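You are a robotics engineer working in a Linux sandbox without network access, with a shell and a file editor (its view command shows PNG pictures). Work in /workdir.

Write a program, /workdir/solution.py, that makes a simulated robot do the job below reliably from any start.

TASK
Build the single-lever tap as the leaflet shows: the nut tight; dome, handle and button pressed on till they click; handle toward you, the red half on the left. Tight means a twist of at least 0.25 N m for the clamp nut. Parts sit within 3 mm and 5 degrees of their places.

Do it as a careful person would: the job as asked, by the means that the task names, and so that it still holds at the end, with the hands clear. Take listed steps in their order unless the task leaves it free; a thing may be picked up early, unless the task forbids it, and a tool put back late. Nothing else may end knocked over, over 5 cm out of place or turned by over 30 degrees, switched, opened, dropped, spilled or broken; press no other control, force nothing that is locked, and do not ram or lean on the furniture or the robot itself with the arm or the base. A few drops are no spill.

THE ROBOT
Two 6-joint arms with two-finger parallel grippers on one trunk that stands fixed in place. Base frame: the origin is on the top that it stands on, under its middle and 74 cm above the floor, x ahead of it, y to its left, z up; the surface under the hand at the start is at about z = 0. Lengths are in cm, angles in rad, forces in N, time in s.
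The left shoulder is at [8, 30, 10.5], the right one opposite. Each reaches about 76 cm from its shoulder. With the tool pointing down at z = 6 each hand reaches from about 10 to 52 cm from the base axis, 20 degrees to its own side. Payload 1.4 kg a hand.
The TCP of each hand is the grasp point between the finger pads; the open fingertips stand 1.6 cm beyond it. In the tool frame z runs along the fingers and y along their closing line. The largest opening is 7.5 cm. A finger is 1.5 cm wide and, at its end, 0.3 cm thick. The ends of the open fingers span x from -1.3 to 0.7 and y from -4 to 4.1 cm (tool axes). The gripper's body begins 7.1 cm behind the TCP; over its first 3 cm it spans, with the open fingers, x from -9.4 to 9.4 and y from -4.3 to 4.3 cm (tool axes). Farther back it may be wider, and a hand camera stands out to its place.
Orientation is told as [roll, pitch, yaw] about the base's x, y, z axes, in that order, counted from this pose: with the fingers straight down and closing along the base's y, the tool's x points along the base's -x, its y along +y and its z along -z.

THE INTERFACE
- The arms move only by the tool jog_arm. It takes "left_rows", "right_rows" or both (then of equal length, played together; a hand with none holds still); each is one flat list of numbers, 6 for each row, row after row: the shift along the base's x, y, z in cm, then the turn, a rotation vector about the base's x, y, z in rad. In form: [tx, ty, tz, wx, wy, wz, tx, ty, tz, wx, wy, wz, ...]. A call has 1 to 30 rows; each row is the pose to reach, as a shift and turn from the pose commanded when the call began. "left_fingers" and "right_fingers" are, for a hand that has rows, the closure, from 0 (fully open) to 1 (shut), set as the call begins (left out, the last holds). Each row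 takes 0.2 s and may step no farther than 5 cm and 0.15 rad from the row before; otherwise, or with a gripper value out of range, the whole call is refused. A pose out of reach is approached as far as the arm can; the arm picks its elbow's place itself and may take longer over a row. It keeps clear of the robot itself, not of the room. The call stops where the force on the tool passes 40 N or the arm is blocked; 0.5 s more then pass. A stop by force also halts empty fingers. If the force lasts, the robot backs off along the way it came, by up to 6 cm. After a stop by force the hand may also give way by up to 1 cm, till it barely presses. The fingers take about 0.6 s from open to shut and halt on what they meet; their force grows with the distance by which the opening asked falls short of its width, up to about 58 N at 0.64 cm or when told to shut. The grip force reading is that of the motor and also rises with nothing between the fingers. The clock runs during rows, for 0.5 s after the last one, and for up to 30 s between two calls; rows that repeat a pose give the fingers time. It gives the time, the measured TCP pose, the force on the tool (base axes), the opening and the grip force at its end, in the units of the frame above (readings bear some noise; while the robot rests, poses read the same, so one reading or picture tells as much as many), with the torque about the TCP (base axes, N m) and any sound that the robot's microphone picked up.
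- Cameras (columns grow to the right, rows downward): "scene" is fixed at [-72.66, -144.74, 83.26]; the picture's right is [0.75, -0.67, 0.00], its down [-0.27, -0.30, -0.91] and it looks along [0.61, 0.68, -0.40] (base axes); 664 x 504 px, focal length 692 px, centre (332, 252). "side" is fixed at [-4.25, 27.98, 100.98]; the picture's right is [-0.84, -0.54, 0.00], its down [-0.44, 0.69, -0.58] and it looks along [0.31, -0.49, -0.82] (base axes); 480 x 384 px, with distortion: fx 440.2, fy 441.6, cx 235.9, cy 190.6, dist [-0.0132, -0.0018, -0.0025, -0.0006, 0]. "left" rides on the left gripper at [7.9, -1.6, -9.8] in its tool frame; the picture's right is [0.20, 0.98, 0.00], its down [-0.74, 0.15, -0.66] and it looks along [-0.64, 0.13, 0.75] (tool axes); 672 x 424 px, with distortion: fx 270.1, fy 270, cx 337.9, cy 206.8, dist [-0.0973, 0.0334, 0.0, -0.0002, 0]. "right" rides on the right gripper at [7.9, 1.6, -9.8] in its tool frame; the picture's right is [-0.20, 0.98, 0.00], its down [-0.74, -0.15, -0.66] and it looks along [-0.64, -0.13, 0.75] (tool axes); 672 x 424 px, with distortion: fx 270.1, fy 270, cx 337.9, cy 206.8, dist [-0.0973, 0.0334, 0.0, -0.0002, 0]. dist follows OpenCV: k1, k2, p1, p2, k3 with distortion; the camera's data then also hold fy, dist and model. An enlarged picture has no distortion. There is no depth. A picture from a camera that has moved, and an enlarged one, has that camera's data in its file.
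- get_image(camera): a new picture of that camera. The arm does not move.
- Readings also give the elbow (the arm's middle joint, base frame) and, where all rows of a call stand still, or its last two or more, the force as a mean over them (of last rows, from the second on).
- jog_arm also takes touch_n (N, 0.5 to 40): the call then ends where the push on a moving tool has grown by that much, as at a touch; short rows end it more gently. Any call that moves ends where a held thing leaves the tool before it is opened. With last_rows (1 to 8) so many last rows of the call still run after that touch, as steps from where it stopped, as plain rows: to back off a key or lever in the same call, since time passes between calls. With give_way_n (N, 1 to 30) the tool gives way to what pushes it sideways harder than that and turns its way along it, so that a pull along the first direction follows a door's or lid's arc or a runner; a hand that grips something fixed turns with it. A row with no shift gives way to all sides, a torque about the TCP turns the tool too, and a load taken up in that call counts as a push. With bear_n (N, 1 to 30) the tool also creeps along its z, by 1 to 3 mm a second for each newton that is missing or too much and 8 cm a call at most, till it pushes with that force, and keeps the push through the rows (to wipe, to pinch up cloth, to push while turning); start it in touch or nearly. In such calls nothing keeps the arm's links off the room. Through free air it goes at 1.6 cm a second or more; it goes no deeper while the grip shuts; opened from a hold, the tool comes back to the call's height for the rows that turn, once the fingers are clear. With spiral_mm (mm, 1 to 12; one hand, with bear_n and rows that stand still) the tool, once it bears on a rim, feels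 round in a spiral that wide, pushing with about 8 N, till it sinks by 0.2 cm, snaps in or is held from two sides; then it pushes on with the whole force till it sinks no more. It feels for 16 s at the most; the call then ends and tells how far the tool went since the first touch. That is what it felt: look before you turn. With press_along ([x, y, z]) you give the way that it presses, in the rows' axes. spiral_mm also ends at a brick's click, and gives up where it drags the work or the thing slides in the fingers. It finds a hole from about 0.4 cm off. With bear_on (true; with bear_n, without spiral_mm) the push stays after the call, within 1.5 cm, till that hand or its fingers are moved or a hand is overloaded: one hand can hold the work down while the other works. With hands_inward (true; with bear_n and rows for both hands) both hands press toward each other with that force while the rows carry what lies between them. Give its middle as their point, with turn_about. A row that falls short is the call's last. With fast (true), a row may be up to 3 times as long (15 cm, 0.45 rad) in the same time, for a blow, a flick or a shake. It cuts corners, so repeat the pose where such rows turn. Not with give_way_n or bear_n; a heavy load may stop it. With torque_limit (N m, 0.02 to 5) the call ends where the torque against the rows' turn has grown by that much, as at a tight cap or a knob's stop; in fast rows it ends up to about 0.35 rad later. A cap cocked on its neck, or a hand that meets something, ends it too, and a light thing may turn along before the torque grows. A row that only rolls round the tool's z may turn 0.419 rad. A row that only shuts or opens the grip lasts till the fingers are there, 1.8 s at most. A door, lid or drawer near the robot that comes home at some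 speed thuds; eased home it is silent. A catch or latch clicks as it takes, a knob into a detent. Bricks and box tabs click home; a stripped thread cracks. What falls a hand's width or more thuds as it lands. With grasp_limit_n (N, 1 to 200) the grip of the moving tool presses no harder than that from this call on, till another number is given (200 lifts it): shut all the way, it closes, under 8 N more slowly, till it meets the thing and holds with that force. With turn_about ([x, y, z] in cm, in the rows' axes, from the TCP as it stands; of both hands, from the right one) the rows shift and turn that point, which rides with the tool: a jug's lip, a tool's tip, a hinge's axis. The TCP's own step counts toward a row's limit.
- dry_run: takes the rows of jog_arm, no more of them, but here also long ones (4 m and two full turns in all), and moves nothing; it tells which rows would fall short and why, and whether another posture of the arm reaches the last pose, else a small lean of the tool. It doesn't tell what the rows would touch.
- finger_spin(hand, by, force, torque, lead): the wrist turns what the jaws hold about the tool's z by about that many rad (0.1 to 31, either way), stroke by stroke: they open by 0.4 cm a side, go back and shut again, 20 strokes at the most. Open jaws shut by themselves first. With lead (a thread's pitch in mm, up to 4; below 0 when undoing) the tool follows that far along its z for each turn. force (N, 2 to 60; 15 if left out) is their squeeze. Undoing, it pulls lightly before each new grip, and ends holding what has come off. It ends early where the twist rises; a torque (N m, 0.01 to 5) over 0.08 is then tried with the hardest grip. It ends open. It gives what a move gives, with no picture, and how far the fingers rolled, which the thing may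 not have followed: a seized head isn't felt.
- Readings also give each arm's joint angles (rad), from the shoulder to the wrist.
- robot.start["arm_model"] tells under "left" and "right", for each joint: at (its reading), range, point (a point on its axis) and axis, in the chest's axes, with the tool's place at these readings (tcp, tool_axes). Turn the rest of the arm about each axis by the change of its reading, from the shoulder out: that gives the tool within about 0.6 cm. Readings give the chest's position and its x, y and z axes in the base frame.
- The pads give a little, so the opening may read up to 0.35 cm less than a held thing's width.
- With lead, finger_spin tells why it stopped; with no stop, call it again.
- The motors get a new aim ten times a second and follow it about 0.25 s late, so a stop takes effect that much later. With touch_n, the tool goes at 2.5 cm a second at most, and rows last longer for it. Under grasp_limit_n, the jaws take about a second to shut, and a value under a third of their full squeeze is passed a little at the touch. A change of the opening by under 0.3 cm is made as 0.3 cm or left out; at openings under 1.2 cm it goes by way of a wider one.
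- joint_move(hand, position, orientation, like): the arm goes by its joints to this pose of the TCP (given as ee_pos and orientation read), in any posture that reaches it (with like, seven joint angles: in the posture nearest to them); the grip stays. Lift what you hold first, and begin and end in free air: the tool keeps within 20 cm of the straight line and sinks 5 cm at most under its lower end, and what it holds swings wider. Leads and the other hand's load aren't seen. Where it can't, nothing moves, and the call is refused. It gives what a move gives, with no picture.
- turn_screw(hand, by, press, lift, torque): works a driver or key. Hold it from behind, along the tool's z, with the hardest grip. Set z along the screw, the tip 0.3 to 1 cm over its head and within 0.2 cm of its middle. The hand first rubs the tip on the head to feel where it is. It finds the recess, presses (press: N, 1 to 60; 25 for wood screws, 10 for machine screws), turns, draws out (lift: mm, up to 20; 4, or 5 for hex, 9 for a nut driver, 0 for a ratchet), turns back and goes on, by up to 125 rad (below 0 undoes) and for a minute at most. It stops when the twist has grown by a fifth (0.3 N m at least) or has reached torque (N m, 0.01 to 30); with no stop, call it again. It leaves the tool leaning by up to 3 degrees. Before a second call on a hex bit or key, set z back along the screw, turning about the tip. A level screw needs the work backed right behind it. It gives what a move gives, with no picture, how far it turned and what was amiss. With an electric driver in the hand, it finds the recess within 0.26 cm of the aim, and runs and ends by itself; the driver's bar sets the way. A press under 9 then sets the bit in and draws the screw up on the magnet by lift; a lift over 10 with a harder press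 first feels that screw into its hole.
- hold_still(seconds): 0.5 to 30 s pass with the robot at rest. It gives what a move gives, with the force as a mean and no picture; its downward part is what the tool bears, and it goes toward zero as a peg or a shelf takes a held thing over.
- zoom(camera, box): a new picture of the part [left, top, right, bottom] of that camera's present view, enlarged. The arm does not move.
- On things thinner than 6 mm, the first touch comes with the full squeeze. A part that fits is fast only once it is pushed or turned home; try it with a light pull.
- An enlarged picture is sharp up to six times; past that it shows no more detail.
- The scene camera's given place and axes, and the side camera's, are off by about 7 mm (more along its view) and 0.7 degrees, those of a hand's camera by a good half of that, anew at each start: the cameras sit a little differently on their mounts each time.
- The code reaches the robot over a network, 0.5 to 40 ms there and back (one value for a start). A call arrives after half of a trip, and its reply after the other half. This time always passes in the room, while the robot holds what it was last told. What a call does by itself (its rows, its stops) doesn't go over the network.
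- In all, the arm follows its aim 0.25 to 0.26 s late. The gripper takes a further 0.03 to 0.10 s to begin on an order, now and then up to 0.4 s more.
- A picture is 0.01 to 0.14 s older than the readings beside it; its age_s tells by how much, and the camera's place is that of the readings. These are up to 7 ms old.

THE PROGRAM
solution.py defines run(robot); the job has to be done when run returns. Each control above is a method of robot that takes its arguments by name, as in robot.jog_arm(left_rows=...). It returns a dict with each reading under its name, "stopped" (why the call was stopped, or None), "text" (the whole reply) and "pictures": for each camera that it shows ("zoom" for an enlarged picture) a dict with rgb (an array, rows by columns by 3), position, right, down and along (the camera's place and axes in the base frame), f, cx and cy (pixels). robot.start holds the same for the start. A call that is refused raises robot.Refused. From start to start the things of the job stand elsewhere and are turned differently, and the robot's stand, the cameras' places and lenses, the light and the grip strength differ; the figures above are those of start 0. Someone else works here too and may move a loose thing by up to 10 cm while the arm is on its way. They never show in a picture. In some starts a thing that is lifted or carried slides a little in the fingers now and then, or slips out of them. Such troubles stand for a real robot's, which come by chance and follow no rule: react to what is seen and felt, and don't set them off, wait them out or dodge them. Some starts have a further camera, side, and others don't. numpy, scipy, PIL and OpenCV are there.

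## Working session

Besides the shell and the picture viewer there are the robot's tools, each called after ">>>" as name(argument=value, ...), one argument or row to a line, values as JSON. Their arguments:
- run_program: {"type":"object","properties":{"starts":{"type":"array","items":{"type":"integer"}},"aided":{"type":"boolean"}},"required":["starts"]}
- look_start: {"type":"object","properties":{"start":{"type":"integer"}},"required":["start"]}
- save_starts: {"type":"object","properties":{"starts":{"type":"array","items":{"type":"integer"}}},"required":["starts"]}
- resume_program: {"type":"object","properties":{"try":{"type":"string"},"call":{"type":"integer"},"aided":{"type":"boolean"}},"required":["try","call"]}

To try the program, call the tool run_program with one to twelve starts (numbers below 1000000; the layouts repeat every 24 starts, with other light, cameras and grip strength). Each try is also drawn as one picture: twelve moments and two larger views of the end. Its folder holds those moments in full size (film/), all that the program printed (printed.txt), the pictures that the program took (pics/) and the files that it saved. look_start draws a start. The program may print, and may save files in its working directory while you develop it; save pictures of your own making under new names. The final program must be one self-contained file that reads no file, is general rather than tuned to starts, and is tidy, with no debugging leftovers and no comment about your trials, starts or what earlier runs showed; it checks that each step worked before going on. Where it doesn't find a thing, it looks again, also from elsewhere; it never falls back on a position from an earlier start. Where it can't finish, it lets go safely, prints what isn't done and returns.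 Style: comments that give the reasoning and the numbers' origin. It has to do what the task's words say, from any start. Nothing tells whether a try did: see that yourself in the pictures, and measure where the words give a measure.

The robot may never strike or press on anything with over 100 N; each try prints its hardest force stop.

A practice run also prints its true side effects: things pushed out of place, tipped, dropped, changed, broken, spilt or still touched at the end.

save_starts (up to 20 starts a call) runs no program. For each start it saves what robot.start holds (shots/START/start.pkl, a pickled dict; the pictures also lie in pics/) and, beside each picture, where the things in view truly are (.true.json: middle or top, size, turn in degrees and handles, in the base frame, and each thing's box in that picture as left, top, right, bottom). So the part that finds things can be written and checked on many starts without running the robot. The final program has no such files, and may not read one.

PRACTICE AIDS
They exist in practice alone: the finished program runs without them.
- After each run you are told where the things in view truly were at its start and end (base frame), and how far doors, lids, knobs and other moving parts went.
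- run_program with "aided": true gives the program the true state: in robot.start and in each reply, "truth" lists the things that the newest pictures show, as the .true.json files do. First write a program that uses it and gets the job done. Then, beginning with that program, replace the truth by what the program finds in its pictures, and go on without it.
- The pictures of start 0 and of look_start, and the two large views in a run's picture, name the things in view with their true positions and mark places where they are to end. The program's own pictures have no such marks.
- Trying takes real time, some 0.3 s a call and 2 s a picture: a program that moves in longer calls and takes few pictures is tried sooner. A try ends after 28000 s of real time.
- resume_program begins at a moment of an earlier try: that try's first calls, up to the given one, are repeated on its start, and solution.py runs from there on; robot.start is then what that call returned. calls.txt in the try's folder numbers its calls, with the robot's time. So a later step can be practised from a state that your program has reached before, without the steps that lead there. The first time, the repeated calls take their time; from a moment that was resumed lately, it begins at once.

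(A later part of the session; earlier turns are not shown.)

```bash
cd /workdir; cat src/f_arm.py src/g_cell.py
```

```text
# -------------------------------------------------------------------- the arms
class Setback(Exception):
    """A step went wrong in a way that a fresh look and another try may mend."""


# The motors act as springs (N m a radian): their readings against the force, on pressing the table.
STIFFNESS = np.array([80.0, 80.0, 80.0, 10.0, 10.0, 10.0])
# A tremor of about twice each joint's friction (rad) lets the joints come to rest on their aim.
TREMOR = np.array([0.011, 0.012, 0.012, 0.02, 0.014, 0.016])
FULL_OPENING = 7.5
# Only the spout is heavy enough to bend the arm much: its weight (N) and centre, by the joints' wind-up.
SPOUT_WEIGHT, SPOUT_CENTRE = 4.0, (5.4, 0, 4.2)


class Calibration:
    """A Kalman filter for how far each hand truly lies from its readings, and for the tap's place.

    For each arm: 6 joint offsets, 4 sags under its own weight, a lasting error of the camera's
    mount (6) and an error that holds only near the present posture (6).
    """
    SIZE = 22
    LOCAL = np.array([0.07] * 3 + [0.004] * 3)

    def __init__(self):
        self.x = np.r_[np.tile(np.r_[np.zeros(6), 1e-3, 1.5e-3, 8e-3, 7e-3, np.zeros(12)], 2), 0, 0, 0]
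        deviation = np.r_[0.012, [0.02] * 5, 1e-3, 1.5e-3, 7e-3, 5e-3, [0.07] * 3, [0.006] * 3, self.LOCAL]
        self.P = np.diag(np.r_[deviation, deviation, 1, 1, 1] ** 2)

    def tap_pose(self, x=None):
        px, py, yaw = (self.x if x is None else x)[-3:]
        return flat_pose(px, py, 0, yaw)

    def set_tap(self, arm, T):
        """Enters the tap where an arm sees it, so that its place shares that arm's errors."""
        share = -self.sensitivity(arm, T, False)[[0, 1, 5], :-3]
        self.x[-3:] = T[0, 3], T[1, 3], yaw_of(T)
        self.P[-3:, :-3] = share @ self.P[:-3, :-3]
        self.P[:-3, -3:] = self.P[-3:, :-3].T
        self.P[-3:, -3:] = self.P[-3:, :-3] @ share.T + np.diag([0.3, 0.3, 0.02]) ** 2

    def fade(self, arm, moved):
        """The local error is forgotten as the joints move on; any move may take up some play."""
        keep, part = 0.85 * math.exp(-moved / 0.4), slice(arm.offset + 16, arm.offset + 22)
        self.x[part] *= keep
        self.P[part] *= keep
        self.P[:, part] *= keep
        self.P[part, part] += np.diag(self.LOCAL ** 2) * (1 - keep ** 2)

    def sensitivity(self, arm, T, on_tap):
        """How the pose that a thing at T seems to have changes with each number of the filter."""
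        q, J = arm.read_angles(), np.zeros((6, len(self.x)))
        now, in_tap = arm.true_pose(q), inv(self.tap_pose()) @ T
        for k in [*range(arm.offset, arm.offset + self.SIZE), *((-3, -2, -1) if on_tap else ())]:
            x = self.x.copy()
            x[k] += 1e-6
            J[:, k] = gap(now @ inv(arm.true_pose(q, x)) @ (self.tap_pose(x) @ in_tap if on_tap else T), T) / 1e-6
        return J

    def update(self, J, S, seen, covariance):
        """Takes in a fit that began with covariance S, moved by `seen` and ended with `covariance`."""
        gain = self.P @ J.T @ np.linalg.inv(S)
        self.x += gain @ seen
        self.P -= gain @ (S - covariance) @ gain.T
        self.P = (self.P + self.P.T) / 2


class Arm:
    """One arm. Its methods take and give true poses; the calibration turns them into commands."""

    def __init__(self, cell, name):
        self.cell, self.name, start = cell, name, cell.robot.start
        self.side = 1 if name == "left" else -1
        self.offset = Calibration.SIZE * (name == "right")
        self.kin = Kinematics(start["arm_model"][name], np.array(start["chest position"]))
        self.lens = start["pictures"][name]
        self.held, self.in_hand, self.held_width, self.load = None, np.eye(4), 0.0, 0.0
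        self.take_up_load()
        # The camera's place in tool axes as described; fit_mount corrects it.
        s = self.side
        axes = np.array([[0.203 * s, 0.979, 0], [-0.738, 0.153 * s, -0.657], [-0.643, 0.133 * s, 0.754]])
        self.mount = pose(Rotation.from_matrix(axes.T).as_matrix(), (7.9, -1.63 * s, -9.77))

    # ---- readings
    def reading(self, key):
        return self.cell.readings[f"{self.name}_{key}"]

    def read_pose(self):
        return pose(Rotation.from_euler("xyz", self.reading("orientation")).as_matrix() @ TOOL_DOWN,
                    self.reading("ee_pos"))

    def read_angles(self):
        return self.kin.inverse(self.read_pose())[0]

    @property
    def opening(self):
        return self.reading("opening")

    @property
    def held_pose(self):
        return self.true_pose() @ self.in_hand

    def load_torques(self, q):
        """What the load asks of each joint at the angles (..., 6)."""
        T = self.kin.forward(q[..., None, :] + 1e-5 * np.eye(7, 6))
        energy = self.load / 100 * T[..., 2, :] @ self.in_hand @ (*SPOUT_CENTRE, 1)
        return (energy[..., 6:] - energy[..., :6]) / 1e-5

    def command(self, q):
        """The pose to be sent for joint angles (..., 6): it winds the joints up to bear the load."""
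        limits = self.kin.limits + (0.005, -0.005)
        return self.kin.forward(np.clip(q - self.load_torques(q) / STIFFNESS, *limits.T))

    def errors(self, q, x=None):
        """The joints' offsets at this posture, and the error left in tool axes."""
        x = (self.cell.calibration.x if x is None else x)[self.offset:self.offset + Calibration.SIZE]
        torques = self.kin.weight_torques(q) + (self.load and self.load_torques(q))
        return x[:6] + np.r_[0, x[6:10], 0] * torques, nudged(np.eye(4), x[10:16] + x[16:22])

    def true_pose(self, q=None, x=None):
        q = self.read_angles() if q is None else q
        offsets, rest = self.errors(q, x)
        return self.kin.forward(q + offsets) @ rest

    def angles(self, T, force=0.0):
        """The joint command that brings the tool truly to T, and presses straight down there."""
        offsets, rest = self.errors(self.kin.inverse(T)[0])
        q = self.kin.inverse(T @ inv(rest))[0] - offsets
        if force:
            # The push acts along the axis of the held part, or else through the tool point.
            lever = np.zeros(3) if self.held is None else T[:3, :3] @ self.in_hand[:3, 3] / 100
            J = self.kin.jacobian(q)
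            q = q + (J[:3].T @ (-force * UP) / 100 + J[3:].T @ np.cross(lever, -force * UP)) / STIFFNESS
        return q

    # ---- moves
    def run(self, commands, opening=None):
        """Plays joint commands as rows; tells whether it got through them, for a row that is out of
        reach ends a call. Any stop, by force or for a lost part, is a setback."""
        poses, before = [self.sent], self.read_angles()
        for T in self.command(np.array(commands)):
            last, d = poses[-1], gap(T, poses[-1])
            count = math.ceil(max(norm(d[:3]) / 4.8, norm(d[3:]) / 0.14, 1e-9))
            poses += [nudged(last, d * k / count) for k in range(1, count + 1)]
        poses, through = poses[1:], True
        fingers = {} if opening is None else {f"{self.name}_fingers": float(np.clip(1 - opening / FULL_OPENING, 0, 1))}
        while poses and through:
            now, poses = poses[:30], poses[30:]
            rows = np.concatenate([gap(T, self.sent) for T in now]).tolist()
            reply = self.cell.call("jog_arm", **{f"{self.name}_rows": rows}, **fingers)
            through = not reply["stopped"] and "out of reach" not in reply["text"]
            self.aim, self.sent = commands[-1], now[-1]
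        if not through:
            self.take_up_load()
        self.cell.calibration.fade(self, norm(self.read_angles() - before))
        if reply["stopped"]:
            raise Setback(reply["stopped"])
        return through

    def tremble(self, commands, strength, fading):
        """Plays joint commands with a tremor that fades over the last rows. Its offsets swap their
        sign each row, and are so combined that the tool point hardly moves."""
        signs = np.array(list(itertools.product((1, -1), repeat=6))) * TREMOR
        quiet = signs[np.linalg.norm(signs @ self.kin.jacobian(commands[-1])[:3].T, axis=1).argmin()]
        left = np.arange(len(commands))[::-1]
        self.run(commands + np.outer(strength * np.minimum(left / fading, 1) * (-1) ** left, quiet))

    def line_commands(self, T, speed):
        start = self.true_pose(self.aim)
        d = gap(T, start)
        # 0.2 s a row; a turn counts as the way of a point 15 cm off.
        count = math.ceil(max(norm(d[:3]), 15 * norm(d[3:])) / (0.2 * speed) + 0.5)
        return [self.angles(nudged(start, d * t)) for t in eased(count)]

    def line(self, T, speed=5.0):
        self.tremble(self.line_commands(T, speed), 0.7, 2)

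    def steady(self, T, speed=4.0):
        """Goes straight to T and comes to rest there in spite of friction; gives how far it is off."""
        commands = self.line_commands(T, speed)
        self.tremble(commands + commands[-1:] * 9, 1.0, 9)
        return gap(self.true_pose(), T)

    def take_up_load(self):
        """In free air, what a tremor leaves of the way is sag: from now on the commands make up for it."""
        self.aim = self.read_angles()
        self.sent = self.command(self.aim)

    def settle(self, T, tolerance):
        for attempt in range(3):
            off = self.steady(T)
            if norm(off[:3]) < tolerance and norm(off[3:]) < tolerance / 10:
                return
            if attempt and norm(off[:3]) > 1.0:
                raise Setback("the hand doesn't get to its place")
            self.take_up_load()

    def set_opening(self, opening):
        self.run([self.aim] * 4, opening)

    def set_load(self, load):
        """Takes a weight onto the arm, or leaves it to what the part stands on."""
        if load != self.load:
            self.load = load
            self.run([self.aim] * 2)

    # ---- pictures
    def look(self, at=None, radius=None):
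        """A picture of the hand's camera: all of it, or enlarged round a ball at `at`."""
        T = self.true_pose()
        if at is None:
            picture = self.cell.call("get_image", camera=self.name)["pictures"][self.name]
        else:
            box = zoom_box(self.lens, apply(inv(T @ self.mount), at), radius)
            picture = self.cell.call("zoom", camera=self.name, box=box)["pictures"]["zoom"]
        view = View(picture, T @ self.mount)
        other = self.cell.other(self)
        rods = MAST + arm_rods(other.kin, other.read_angles())
        robot = Shape(*(rod(a, b, r + 1) for a, b, r in rods),
                      *(moved(piece, other.true_pose()) for piece in hand_pieces(other.opening, 1)))
        view.blockers = [(Shape(*hand_pieces(self.opening, 0.12)), inv(self.mount)), (robot, inv(view.T))]
        return view

    def fit_mount(self, picture):
        """Finds where the camera sits on this start from the fingers that it sees; gives the score."""
        view = View(picture, self.mount)
        fingers = Shape(*(finger(self.opening, side, count=6) for side in (1, -1)))
        fingers.creased[:] = False
        best = Fit(np.eye(4))
        for depth in (0, -0.4, 0.4, -0.8, 0.8):
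            T = best_slide(view, fingers, pose(p=depth * self.mount[:3, 2]), 20).T
            fit = refine([view], fingers, T, spread(0.35, 0.004), (6, 4, 3, 2, 2), prior=np.eye(4))
            best = max(best, fit, key=lambda f: f.score)
        if best.score > 0.6:
            self.mount = inv(best.T) @ self.mount
        return best.score


def eased(count):
    """Shares of a way for `count` rows, with a gentle start and end."""
    pace = np.minimum(np.minimum(np.arange(1, count + 1), np.arange(count, 0, -1)) / 2.5, 1)
    return np.cumsum(pace) / pace.sum()


def zoom_box(lens, C, radius):
    """The part of a camera's picture that holds a ball at C (camera axes); six times is its limit."""
    height, width = lens["rgb"].shape[:2]
    x = C[:2] / max(C[2], 1.0)
    k1, k2 = (0, 0) if lens.get("dist") is None else lens["dist"][:2]
    r2 = min(x @ x, 1.5)
    uv = np.array([lens["cx"], lens["cy"]]) + lens["f"] * x * (1 + k1 * r2 + k2 * r2 * r2)
    half = np.clip(lens["f"] * radius / max(C[2], 1.0), height / 12, height / 2 - 1) * np.array([width / height, 1])
    uv = np.clip(uv, half, (width, height) - half)
    return np.r_[uv - half, uv + half].tolist()
# ------------------------------------------------------------- the workplace
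CLAMPED = spread(0.005, 0.0005)


class Thing:
    """Something on the table. T is its pose when last seen, `quality` how well that is borne out, and
    `blur` by how many cm it may be off; `rival` is set where another turn would look the same.
    `refuted` lists where a close look didn't find it, and `failures` the plans to take it that came to nothing."""
    # Right fits in enlarged pictures score about 0.7 to 0.95, wrong ones up to 0.6.
    SURE = 0.68

    def __init__(self, kind):
        self.kind, self.T, self.quality, self.blur = kind, None, 0.0, math.inf
        self.rival, self.refuted, self.failures = False, [], []

    @property
    def sure(self):
        return self.quality >= self.SURE


class Cell:
    """The robot and what it knows of its surroundings."""

    def __init__(self, robot):
        self.robot, self.readings = robot, robot.start
        self.calibration = Calibration()
        self.arms = [Arm(self, name) for name in ("left", "right")]
        self.things = [Thing(kind) for kind in [*SOLIDS, "glide ring"] if kind != "tap"]
        self.leaflet = next(thing for thing in self.things if thing.kind == "leaflet")
        # Till the work begins, things lie as they were laid out; later they may have fallen over.
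        self.tap_found, self.disturbed = False, False
        self.walls, self.clicks, self.chance = [], 0, np.random.default_rng(0)
        self.steps = [Step(*row) for row in STEPS]
        self.stack = {}  # the parts that are on the tap, with their poses in its axes

    def call(self, name, **arguments):
        try:
            reply = getattr(self.robot, name)(**arguments)
        except self.robot.Refused as refusal:
            raise Setback(f"{name} was refused: {refusal}") from None
        if "left_ee_pos" in reply:
            self.readings = reply
        heard = [line for line in reply["text"].splitlines() if line.startswith("heard")]
        self.clicks += any("snap" in line or "click" in line for line in heard)
        return reply

    @property
    def tap(self):
        return self.calibration.tap_pose()

    def other(self, arm):
        return self.arms[arm is self.arms[0]]

    def step_for(self, kind):
        return next(step for step in self.steps if step.kind == kind)

    def pose_of(self, thing):
        return self.tap @ self.stack[thing] if thing in self.stack else thing.T

    def loose(self, but=None):
        taken = [but, *(arm.held for arm in self.arms), *self.stack]
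        return [thing for thing in self.things if thing.T is not None and thing not in taken]

    def standing(self, but=None):
        """(kind, pose) of all that stands on the table."""
        fitted = [(thing.kind, self.tap @ T) for thing, T in self.stack.items() if thing is not but]
        return [("tap", self.tap)] * self.tap_found + fitted + [(thing.kind, thing.T) for thing in self.loose(but)]

    def space(self, arm=None, but=None, other_at=None):
        """What an arm must keep clear of, the other arm included: where it is, or at the angles `other_at`."""
        solids = [s for kind, T in self.standing(but) for s in solids_at(kind, T)] + self.walls
        # Each arm stands on a plate.
        solids += [cuboid((-4.5, -10.5, 0), (4.5, 10.5, 2.2), flat_pose(*a.kin.base)) for a in self.arms]
        rods = list(MAST)
        if arm:
            other = self.other(arm)
            q = other.read_angles() if other_at is None else other_at
            rods += arm_rods(other.kin, q)
            solids.append(cuboid((-10.5, -7.5, -10), (2.5, 7.5, 2.6), other.true_pose(q)))
        return Space(solids + [capsule(a, b, r + 1.5) for a, b, r in rods])

    def tap_shapes(self, but=None):
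        """The tap as far as it is built: one shape for all that is round its axis or fixed, and the
        (shape, pose) of tube, stem and lever, which may swivel and so tell nothing of its place."""
        parts = [(pieces_of(thing.kind, 48), T) for thing, T in self.stack.items() if thing is not but]
        return (Shape(*pieces_of("tap", 48), *(moved(pieces[0], T) for pieces, T in parts)),
                [(Shape(*pieces[1:]), self.tap @ T) for pieces, T in parts if pieces[1:]])

    # ---- measuring with a hand's camera
    def doubt(self, arm, T, freedom, on_tap=False):
        """Covariance of where a thing at T may seem to be: the arm's errors and its own freedom."""
        J = self.calibration.sensitivity(arm, T, on_tap)
        return J @ self.calibration.P @ J.T + freedom

    def learn(self, arm, view, fit, freedom, on_tap=False):
        """Corrects the calibration by the fit of a standing thing; gives its pose in the new frame."""
        in_camera, tap = inv(view.T) @ fit.T, self.tap
        J = self.calibration.sensitivity(arm, fit.prior, on_tap)
        self.calibration.update(J, J @ self.calibration.P @ J.T + freedom, gap(fit.T, fit.prior), fit.covariance)
        # Loose things were placed by pictures that held the tap too, so they keep their places beside it.
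        for thing in self.loose():
            thing.T = self.tap @ inv(tap) @ thing.T
        view.T = arm.true_pose() @ arm.mount
        return view.T @ in_camera

    def measure_tap(self, arm, view, but=None):
        shape, others = self.tap_shapes(but)
        others += [(shape_of(arm.held.kind), arm.held_pose)] if arm.held else []
        others += [(shape_of(but.kind), self.tap @ self.stack[but])] if but else []
        fit = search(view, shape, [self.tap], self.doubt(arm, self.tap, CLAMPED, True), others)
        if fit.score > 0.5 and fit.count >= 40 and fit.surprise < 40:
            self.learn(arm, view, fit, CLAMPED, True)

    def measure_held(self, arm, view):
        """Fits the held part; tells whether it shows.

        Between the pads it can shift, turn about their closing line, and roll about its axis or its
        tube. If it doesn't fit well where it was, it is looked for five times as far, and then swung round.
        """
        tool, kind = arm.true_pose(), arm.held.kind
        T = tool @ arm.in_hand
        to_world = np.kron(np.eye(2), tool[:3, :3])
        to_world[:3, 3:] = np.cross(tool[:3, :3].T, T[:3, 3] - apply(tool, (0, 0, 1))).T
        by_tube = kind == "spout" and arm.held_width < 3
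        roll = to_world[:, 3:] @ arm.in_hand[:3, :3] @ (TUBE_AXES[:, 0] if by_tube else UP)

        def fit_within(scale, pivots, rolls):
            in_tool = np.diag(np.array([0.15 * scale, 0.03, 0.15 * scale, 0.01, 0.035 * scale, 0.015]) ** 2)
            covariance = (to_world @ in_tool @ to_world.T + spread(0.02, 0.003)
                          + np.outer(roll, roll) * (0.03 + max(rolls)) ** 2)
            poses = [nudged(T, to_world[:, 4] * a + roll * b) for a in pivots for b in rolls]
            return search(view, shape_of(kind), poses, covariance, keep=2 + scale // 2)
        fit = fit_within(1, [0], [0])
        if fit.score < 0.75:
            # Only a tube or a lever shows a roll well enough to be followed far.
            rolls = np.arange(-2, 3) * 0.08 if len(SOLIDS[kind]) > 1 and kind != "cartridge" else [0]
            fit = max(fit, fit_within(5, np.arange(-4, 5) * 0.09, rolls), key=lambda f: f.score + 0.05 * (f is fit))
        if fit.score < 0.55:
            fit = max(fit, fit_within(5, np.arange(-15, 16) * 0.09, [0]), key=lambda f: f.score + 0.05 * (f is fit))
        if fit.score < 0.5 or fit.count < 40:
            return False
        arm.in_hand = inv(tool) @ fit.T
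        return True


# ------------------------------------------------------------ ways for an arm
def room(arm, q, balls, space):
    """The least gap between the arm at joint angles (..., 6) and anything else."""
    T, points = arm.kin.chain(q)
    hand = carried(T, balls)
    every = np.concatenate([hand, link_balls(points)], -2)
    # The table's height is known better than the place of any thing, hence the 0.25 cm.
    table = (every[..., 2] - every[..., 3]).min(-1) + 0.25
    return np.minimum(np.minimum(space.clearance(every), table), own_clearance(arm.kin, points, hand))


def arm_balls(arm):
    balls = hand_balls(arm.opening)
    return balls if arm.held is None else np.concatenate([balls, part_balls(arm.held.kind, arm.in_hand)])


def tucked(arm, heading):
    """Joint angles with the hand drawn in high over the arm's foot; the heading counts toward the other arm."""
    q = arm.kin.inverse(tool_pose((arm.kin.base[0] + 17, arm.kin.base[1], 21.5), 0, 0.35))[0]
    return np.r_[heading, q[1:]]


def path_through(arm, corners, pace):
    """Joint angles along a broken line, `pace` cm apart as measured at the tool and the wrist."""
    fine = np.concatenate([np.linspace(a, b, 12, endpoint=False) for a, b in zip(corners, corners[1:])]
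                          + [[corners[-1]]])
    T, points = arm.kin.chain(fine)
    steps = np.maximum.reduce([np.linalg.norm(np.diff(T[:, :3, 3], axis=0), axis=1),
                               np.linalg.norm(np.diff(points[:, 3], axis=0), axis=1),
                               25 * np.abs(np.diff(fine, axis=0)).max(1)])
    way = np.r_[0, np.cumsum(steps + 1e-9)]
    at = way[-1] * eased(math.ceil(way[-1] / pace) + 3)
    return np.stack([np.interp(at, way, fine[:, j]) for j in range(6)], 1), way[-1]


def find_way(arm, goal):
    """Corners of a way in joint space to the angles `goal`: straight, or over raised and drawn-in postures."""
    start, space, balls = arm.read_angles(), arm.cell.space(arm), arm_balls(arm)
    ends = room(arm, np.array([start, goal]), balls, space)

    def via(q, rise, draw):
        q = q - rise * np.eye(6)[1]
        return np.clip(q + draw * (np.r_[tucked(arm, q[0])[:5], q[5]] - q), *(arm.kin.limits + (0.06, -0.06)).T)

    def cost(corners):
        path, length = path_through(arm, corners, 2.0)
        gaps = room(arm, path, balls, space)
        if gaps.min() < min(0.6, ends.min() - 0.05):
            return math.inf
        # The soft arm trails and cuts corners by up to 2 cm, so narrower places count against a way.
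        return length + 6 * (np.maximum(3.0 - gaps, 0) ** 2).sum()

    ways = [[start, goal]] + [[start, via(start, rise, draw), via(goal, rise, draw), goal]
                              for rise in (0.1, 0.22, 0.4, 0.65) for draw in (0, 0.5, 1)]
    ways += [[start, via(start, rise, 0), via(start, rise, 1), via(goal, rise, 1), via(goal, rise, 0), goal]
             for rise in (0.15, 0.4)]
    costs = [cost(way) for way in ways]
    chance = arm.cell.chance
    while min(costs) == math.inf and len(ways) < 400:
        middle = [via(q + chance.normal(0, 0.25, 6), *chance.uniform(0, (0.7, 1))) for q in (start, goal)]
        ways.append([start, *middle, goal])
        costs.append(cost(ways[-1]))
    if min(costs) == math.inf:
        raise Setback("no free way for the arm")
    return ways[int(np.argmin(costs))]


def travel(arm, goal, opening=None):
    """Moves through free air to a true tool pose, or to joint angles."""
    goal = arm.angles(goal) if np.ndim(goal) == 2 else goal
    for _ in range(3):
        corners = [arm.aim, *find_way(arm, goal)[1:]]
        # 3.2 cm a row is 16 cm a second.
        if arm.run(path_through(arm, corners, 3.2)[0], opening) or np.abs(arm.read_angles() - goal).max() < 0.1:
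            return
    raise Setback("the arm doesn't get to its place")


def parked(arm):
    """Joint angles with an arm drawn in and turned away from the middle, as far as there is room."""
    candidates = np.array([tucked(arm, a) for a in (-1.1, -0.8, -0.5, -0.2, -1.4, 0, 0.3, 0.6)])
    return candidates[np.minimum(room(arm, candidates, hand_balls(FULL_OPENING), arm.cell.space()), 4).argmax()]


def park(arm):
    goal = parked(arm)
    if np.abs(goal - arm.read_angles()).max() > 0.1:
        travel(arm, goal)
```

```bash
cd /workdir; cat src/h_plan.py
```

```text
# ------------------------------------------------------------ choosing grasps
class Part:
    """How a kind of part is held and how it goes on.

    width: across the grip. lows: heights over its underside for the fingertips' lowest corner.
    top: upper end of the gripped wall. entry: height of its underside over the table where the
    close fit begins. keyed: whether its turn matters. click: the push (N) at which it snaps home.
    """

    def __init__(self, width, lows, top, entry, keyed=False, click=0):
        self.width, self.lows, self.top, self.entry, self.keyed, self.click = width, lows, top, entry, keyed, click


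PARTS = {
    "base ring": Part(5.8, (0.15,), 1.04, BODY_TOP),
    "glide ring": Part(5.5, (-0.3, 0.02), 0.36, BODY_TOP),
    "spout": Part(5.5, (2.0,), 4.7, BODY_TOP, keyed=True),
    "cartridge": Part(3.48, (2.62,), 3.4, BODY_TOP, keyed=True),
    "nut": Part(4.8, (0.7,), 2.55, 11.4),
    "dome": Part(5.5, (1.0,), 2.9, 11.9, click=25),
    "handle": Part(4.5, (0.35,), 1.7, 14.0, keyed=True, click=20),
    "button": Part(2.0, (0.15,), 0.9, 15.2, keyed=True, click=8),
}


class Step:
    """A part's kind, the height of its underside when it is home, and the height to which it is led.

    A part that is screwed or clicks is `secured` once that has been felt or heard. The `whim` grows
    with each setback, and adds so much chance to the costs that other ways get tried.
    """

    def __init__(self, kind, seat, halt):
        self.kind, self.seat, self.halt, self.part = kind, seat, halt, PARTS[kind]
        self.thing, self.secured, self.whim = None, kind != "nut" and not self.part.click, 0.0

    def home(self, yaw=0.0):
        """The part's pose on the tap. The spout hangs in its play by the weight of its tube."""
        droop = pose(rot([0, 0.031, 0]), (-0.07, 0, 0)) if self.kind == "spout" else np.eye(4)
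        return flat_pose(0, 0, self.seat, yaw) @ droop


# The leaflet's order. The rings slide the last bit by themselves, where the palm would meet the
# body's top or the fingertips the part below. The nut stops at its thread, the last three at their catches.
STEPS = [("base ring", 1.8, 3.0), ("glide ring", 2.9, 3.25), ("spout", 3.35, 3.3), ("glide ring", 8.14, 8.5),
         ("cartridge", 8.0, 8.0), ("nut", 9.2, 9.65), ("dome", 8.62, 8.8), ("handle", 12.7, 12.85),
         ("button", 14.7, 14.8)]
# With this lean the wrist's centre is right over the fingertips: a push then hardly bends the wrist.
BEST_LEAN = 0.24
LEANS = (-0.3, -0.15, 0.0, 0.12, BEST_LEAN, 0.36, 0.48, 0.6, 0.72, 0.82, 0.91, 0.95)
HOVER = 5.0
# The fingers come this much wider than the part; the second figure is for where things stand close.
SPARES = (1.8, 0.9)
# With a ring any lower than this, the palm comes near the body's top.
LOWEST = 3.4
# What it costs to put a part down and take it anew, on the scale of pose_cost.
REGRASP = 2.0


def pad_grasp(point, R, depth):
    """The tool pose that puts the pads, `depth` behind the fingertips, on a point."""
    return pose(R, np.array(point) - R @ [0.05, 0, TIP - depth])


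class Grasps:
    """The ways to hold a kind of part: tool poses in its axes, widths and costs.

    Those of one `style` differ only by a turn about the part's axis. Those of style -1 serve only
    to move the part about: to fetch it out of a corner, to stand it up or to swivel it.
    """

    def __init__(self, kind):
        part, rows, around = PARTS[kind], [], np.arange(24) * math.pi / 12
        for style, (low, lean) in enumerate(itertools.product(part.lows, LEANS)):
            depth = min(0.7, (part.top - low) / 2)
            # A fingertip is 1.06 cm wide, so its lower corner hangs by half of that times the lean.
            height = low + depth * math.cos(lean) + 0.53 * abs(math.sin(lean))
            if height < part.top + 0.25:
                cost = (2.5 + 0.4 * part.click) * (lean - BEST_LEAN) ** 2 + 1.5 * (low != part.lows[0])
                rows += [(pad_grasp((0, 0, height), tool_pose(UP, a, lean)[:3, :3], depth), part.width, style, cost)
                         for a in around]
        if len(SOLIDS[kind]) > 1:
            free = Space(SOLIDS[kind][1:]).clearance(carried(np.array([r[0] for r in rows]), hand_balls(part.width)))
            rows = [row for row, clear in zip(rows, free) if clear > 0.3]
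        if kind not in ("spout", "glide ring"):
            # From all round, for when it has fallen over.
            for lean, a in itertools.product(np.arange(-16, 16) * math.pi / 16, around):
                point = (0, 0, part.top / 2 + math.copysign(0.22, math.cos(lean)))
                rows.append((pad_grasp(point, tool_pose(UP, a, lean)[:3, :3], min(0.5, 0.3 * part.top)),
                             part.width, -1, 0.6))
        if kind == "spout":
            # Across the tube: from above, aslant, and from a side for when it lies.
            # The farther from the centre of weight, the worse.
            ways = [(0, lean) for lean in (0, 0.3, 0.6, 0.9, 1.2)] + [
                (side * about, lean) for side in (1, -1) for about in (0.6, 0.8, 1.0, 1.3, 1.57, 1.85, 2.15, 2.45)
                for lean in (-0.3, 0, 0.3, 0.6, 0.85)]
            for x, heading, (about, lean) in itertools.product((6.0, 7.5, 9.0, 11.0, 13.0), (0, math.pi), ways):
                R = TUBE_AXES @ rot([about, 0, 0]) @ tool_pose(UP, heading, lean)[:3, :3]
                point = (x, 0, 2.36 + 0.497 * (x - 4))
                rows.append((pad_grasp(point, R, 0.6 - 0.3 * abs(lean) * (about != 0)), 2.1, -1, 0.4 * (x - 5)))
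        if kind == "handle":
            # Across the lever: its width, or its thickness for when it lies on a side.
            for x, heading, lean, side in itertools.product((4.2, 6.5), (0, math.pi), LEANS[::2], (0, 1, -1)):
                R = rot([side * math.pi / 2, 0, 0]) @ tool_pose(UP, heading, lean)[:3, :3]
                rows.append((LEVER @ pad_grasp((x, 0, 0), R, 0.5), 0.6 if side else 1.6, -1, 0.4 * (x - 3)))
        own = Space(SOLIDS[kind])
        rows = [row for row in rows
                if row[2] >= 0 or own.clearance(carried(row[0], hand_balls(row[1] + SPARES[1]))) > 0.25]
        self.G, self.width, self.style, self.cost = (np.array(column) for column in zip(*rows))


grasps_of = functools.cache(Grasps)


def over(arm, T, height):
    """Tool poses (..., 4, 4) raised by a height. Far out, the arm can rise only on an arc round its shoulder."""
    out, T = (T[..., :3, 3] - np.append(arm.kin.base, 0)) * (1, 1, 0), T.copy()
    T[..., :3, 3] += height * (UP - 0.25 * unit(out) * (np.linalg.norm(out, axis=-1, keepdims=True) > 62))
    return T


def pose_cost(arm, way, balls, space):
    """How hard it is for the tool to pass the poses along the first axis of `way`; inf if it can't."""
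    way = np.asarray(way)
    cost, ok = np.full(way.shape[1:-2], np.inf), way[0, ..., 2, 2] < -0.4
    q, margin = arm.kin.inverse(way[:, ok])
    # Offsets and the wind-up for a push need about 0.06 rad of each joint's range.
    cost[ok] = np.where(margin > 0.06, 0.1 / np.maximum(margin, 0.06) + 0.12 * q[..., 5] ** 2, np.inf).max(0)
    q, ok = q[:, np.isfinite(cost[ok])], np.isfinite(cost)
    # The balls hold about 0.2 cm of spare; to use that up is the last resort.
    gaps = np.min([room(arm, angles, balls, space) for angles in q], 0) if ok.any() else 0
    cost[ok] += np.where(gaps > -0.2, 0.25 / np.maximum(gaps, 0.18) + 25 * np.maximum(0.18 - gaps, 0), np.inf)
    return cost


def taking_costs(arm, kind, T, space, spare, heights=(0, 1.5, HOVER), thin=1):
    """For part poses (..., 4, 4) and each grasp the cost of going there, the fingers wider by `spare`."""
    grasps = grasps_of(kind)
    cost = np.empty(T.shape[:-2] + grasps.cost.shape)
    for width in set(grasps.width):
        these = grasps.width == width
        tool = T[..., None, :, :] @ grasps.G[these]
        cost[..., these] = pose_cost(arm, [over(arm, tool, height) for height in heights],
                                     hand_balls(min(width + spare, FULL_OPENING))[::thin], space)
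    return cost


def barred(arm, T):
    """Whether the robot won't go to a pose. It keeps off the strip between its arms' feet by a rule
    of its own, so near there it is asked, with 0.7 cm allowed for the sag."""
    if T[0, 3] > arm.kin.base[0] + 14 or abs(T[1, 3]) > abs(arm.kin.base[1]) + 5:
        return False
    row = gap(arm.command(arm.angles(shifted(T, -0.7 * UP))), arm.sent)
    return "no clear posture" in arm.cell.call("dry_run", **{f"{arm.name}_rows": row.tolist()})["text"]


def stack_top(cell, but=None):
    return max([BODY_TOP] + [T[2, 3] + shape_of(thing.kind).vertices[:, 2].max()
                             for thing, T in cell.stack.items() if thing.kind != "spout" and thing is not but])


def planning_space(cell, arm, but=None):
    return cell.space(arm, but, parked(cell.other(arm)))


class Plan:
    """The cheapest transfer of a thing, given for each arm and grasp the costs of taking it and of going on.

    With `targets`, poses in the tap's axes, the plan ends on the tap; without, on the table.
    """

    def __init__(self, cell, thing, taking, onward, targets=None):
        grasps, T = grasps_of(thing.kind), cell.pose_of(thing)
        while True:
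            total = taking + onward
            spare, a, number = np.unravel_index(total.argmin(), total.shape)
            if total.min() == math.inf or not barred(cell.arms[a], T @ grasps.G[number]):
                break
            taking[:, a, number] = math.inf
        self.thing, self.arm, self.cost = thing, cell.arms[a], total.min()
        if self.cost == math.inf:
            # The nearer hand may yet find a way by a closer look.
            self.arm = min(cell.arms, key=lambda arm: norm(arm.kin.base - T[:2, 3]))
        self.grasp, self.width = grasps.G[number], grasps.width[number]
        self.target = None if targets is None else targets[a, number]
        self.opening = min(self.width + SPARES[spare], FULL_OPENING)


def reaching_costs(cell, thing, whim):
    """The cost of taking a thing, for each of the SPARES, arms and grasps.

    An arm that has failed at it is shunned, most of all with a like grasp.
    """
    spaces = [planning_space(cell, arm) for arm in cell.arms]
    cost = np.array([[taking_costs(arm, thing.kind, cell.pose_of(thing), space, spare) + 0.8 * k
                      for arm, space in zip(cell.arms, spaces)] for k, spare in enumerate(SPARES)])
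    for plan in thing.failures:
        unlike = np.linalg.norm((grasps_of(thing.kind).G - plan.grasp)[:, :3] * (1, 1, 1, 0.1), axis=(1, 2))
        cost[:, cell.arms.index(plan.arm)] += 1 + 2 * np.exp(-(unlike / 0.5) ** 2)
    return cost + whim * cell.chance.random(cost.shape[1:])


def turning_room(thing):
    """The nut needs room to be turned; 0.8 rad each way gives strokes of a quarter turn at least."""
    return (0, -0.8, 0.8) if thing.kind == "nut" else (0,)


def pushing_cost(cell, arm, step):
    """Beyond 42 cm the arm is so soft that the wind-up for a hard push may count as a blockage."""
    return step.part.click * max(norm(cell.tap[:2, 3] - arm.kin.base) - 42, 0) / 100


def fitting_costs(cell, thing, step):
    """For each arm and grasp the cost of fitting the part with it, and the part's pose on the tap then."""
    grasps, balls = grasps_of(thing.kind), hand_balls(step.part.width + 0.8)
    G, style = grasps.G, grasps.style
    way = [cell.tap @ flat_pose(0, 0, z, turn) @ G for turn in turning_room(thing)
           for z in (max(LOWEST, step.seat), stack_top(cell, thing) + 1.5)]
    cost = np.array([pose_cost(arm, way, balls, planning_space(cell, arm, thing)) + pushing_cost(cell, arm, step)
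                     for arm in cell.arms]) + np.where(style >= 0, grasps.cost, np.inf)
    best = np.tile(np.arange(len(G)), (2, 1))
    for s in () if step.part.keyed else set(style):
        # A round part goes on with whatever turn suits the arm best.
        best[:, style == s] = np.where(style == s, cost, np.inf).argmin(1)[:, None]
    return np.take_along_axis(cost, best, 1), pose(p=(0, 0, step.seat)) @ G[best] @ np.linalg.inv(G)


@functools.cache
def releases(kind):
    """For each rest in SET_DOWN the poses over a spot from which a part settles in it, the level one
    first, and their costs.

    The hand leans by 0.8 rad at most, so a part may have to be let go tipped, or a little over the
    table. One that is upside down gets no farther than onto its side, and has to be taken once more.
    """
    middle, poses, costs = shape_of(kind, 24).middle, [], []
    sizes = (0.1, 0.2, 0.35, 0.5, 0.7, 1.35, 1.57, 1.8, 2.7)
    tips = [(0, 0)] + list(itertools.product(sizes, np.arange(24) * math.pi / 12))
    for rest, (size, a), drop in itertools.product(SET_DOWN[kind], tips, (0, 0.4, 0.8)):
        T = resting(kind, rot([size * math.cos(a), size * math.sin(a), 0]) @ rest[:3, :3])
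        poses.append(shifted(T, drop * UP - apply(T, middle) * (1, 1, 0)))
        costs.append(4 * size + 2 * drop + 3 * abs(apply(poses[-1] - rest, middle)[2]) + 10 * (size > 1))
    return np.reshape(poses, (len(SET_DOWN[kind]), -1, 4, 4)), np.reshape(costs, (len(SET_DOWN[kind]), -1))


@functools.cache
def tipping_costs(kind):
    """For each rest in SET_DOWN and each grasp the cost of the best release that keeps the hand over the table."""
    grasps = grasps_of(kind)
    hands = np.array([carried(G, hand_balls(width + 1)) for G, width in zip(grasps.G, grasps.width)])
    return np.array([np.min([np.where((apply(T, hands[..., :3])[..., 2] - hands[..., 3]).min(1) > 0.1, cost, np.inf)
                             for T, cost in zip(*of_rest)], 0) for of_rest in zip(*releases(kind))])


def free_places(cell, thing):
    """Eight free spots between the things, where there surely is table, each with twelve turns."""
    bases = np.array([arm.kin.base for arm in cell.arms])
    hull = cv2.convexHull(np.float32([*bases, *(T[:2, 3] for _, T in cell.standing())]))
    spots = np.array([(x, y, 0.5) for x in range(0, 70, 2) for y in range(-70, 71, 2)
                      if cv2.pointPolygonTest(hull, (x, y), True) > -2])
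    reach = np.linalg.norm(spots[:, None, :2] - bases, axis=2)
    # Wide gaps are best, and about 38 cm from an arm's foot, or from both; close to the robot is worst.
    worth = np.minimum(cell.space(but=thing).distance(spots) - shape_of(thing.kind, 24).radius, 6)
    worth -= 0.3 * np.abs(reach - 38).min(1) + 0.08 * np.maximum(reach.max(1) - 45, 0)
    worth -= np.maximum(24 - reach.min(1), 0) + np.maximum(20 - spots[:, 0], 0) * (np.abs(spots[:, 1]) < 30)
    places = []
    for _ in range(8):
        spot = spots[worth.argmax()]
        worth[np.linalg.norm(spots - spot, axis=1) < 7] = -np.inf
        places += [flat_pose(*spot[:2], 0, turn) for turn in np.arange(12) * math.pi / 6]
    return np.array(places)


class Detour:
    """The ways of a part onto the tap by the table, with up to three new grips.

    `lying` is the cost of the rest of the way for each rest in SET_DOWN and each of the `places`,
    `holding` that for each arm and grasp with which the part is first brought to one of them.
    """

    def __init__(self, cell, thing, step):
        kind, grasps = thing.kind, grasps_of(thing.kind)
        self.places, space = free_places(cell, thing), cell.space(but=thing)
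        poses = self.places @ releases(kind)[0][:, :1]
        self.free = np.array([space.clearance(carried(T, part_balls(kind, np.eye(4)))) > 1.5 for T in poses])
        # At a free spot every third ball of the hand tells enough; the part itself is in no grasp's way.
        there = np.array([[taking_costs(arm, kind, T, planning_space(cell, arm, thing), SPARES[1], (0, HOVER), 3)
                           for T in poses] for arm in cell.arms]) + np.where(self.free, 0, np.inf)[..., None]
        direct, self.holding = fitting_costs(cell, thing, step)[0], np.inf
        for _ in range(3):
            self.lying = (there + np.minimum(direct, self.holding)[:, None, None]).min((0, 3))
            level = there + self.lying[..., None]
            # For a tipped release the arm's reach is only supposed, so it counts as one more grip.
            tipped = level.min((2, 3))[..., None] + tipping_costs(kind) + REGRASP
            self.holding = (np.minimum(level.min(2), tipped).min(1) + REGRASP
                            + np.where(grasps.style < 0, grasps.cost, grasps.cost / 3))


def plan_fitting(cell, thing, step):
    """The way of a loose part onto the tap: straight, or first to where it can be taken better."""
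    taking = reaching_costs(cell, thing, step.whim)
    direct, targets = fitting_costs(cell, thing, step)
    plans = [Plan(cell, thing, taking, direct, targets)]
    if plans[0].cost > taking.min() + direct.min() + REGRASP + 1:
        plans.append(Plan(cell, thing, taking, Detour(cell, thing, step).holding))
    return min(plans, key=lambda plan: plan.cost)


def plan_on_tap(cell, step, target, swivel):
    """A grasp for a part that is on the tap, to swivel it or else to push it on to the target."""
    thing, grasps = step.thing, grasps_of(step.kind)
    lowest = shifted(target, max(LOWEST - target[2, 3], 0) * UP)
    way = np.array([cell.tap @ flat_pose(0, 0, 0, turn) @ blend(cell.stack[thing], lowest, share)
                    for share in (0.5, 1) for turn in turning_room(thing)])
    onward = np.array([taking_costs(arm, step.kind, way, planning_space(cell, arm, thing), SPARES[1]).max(0)
                       + pushing_cost(cell, arm, step) for arm in cell.arms])
    onward += np.where(grasps.style < 0, 0 if swivel else np.inf, grasps.cost)
    return Plan(cell, thing, reaching_costs(cell, thing, step.whim), onward,
                np.broadcast_to(target, onward.shape + (4, 4)))
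```

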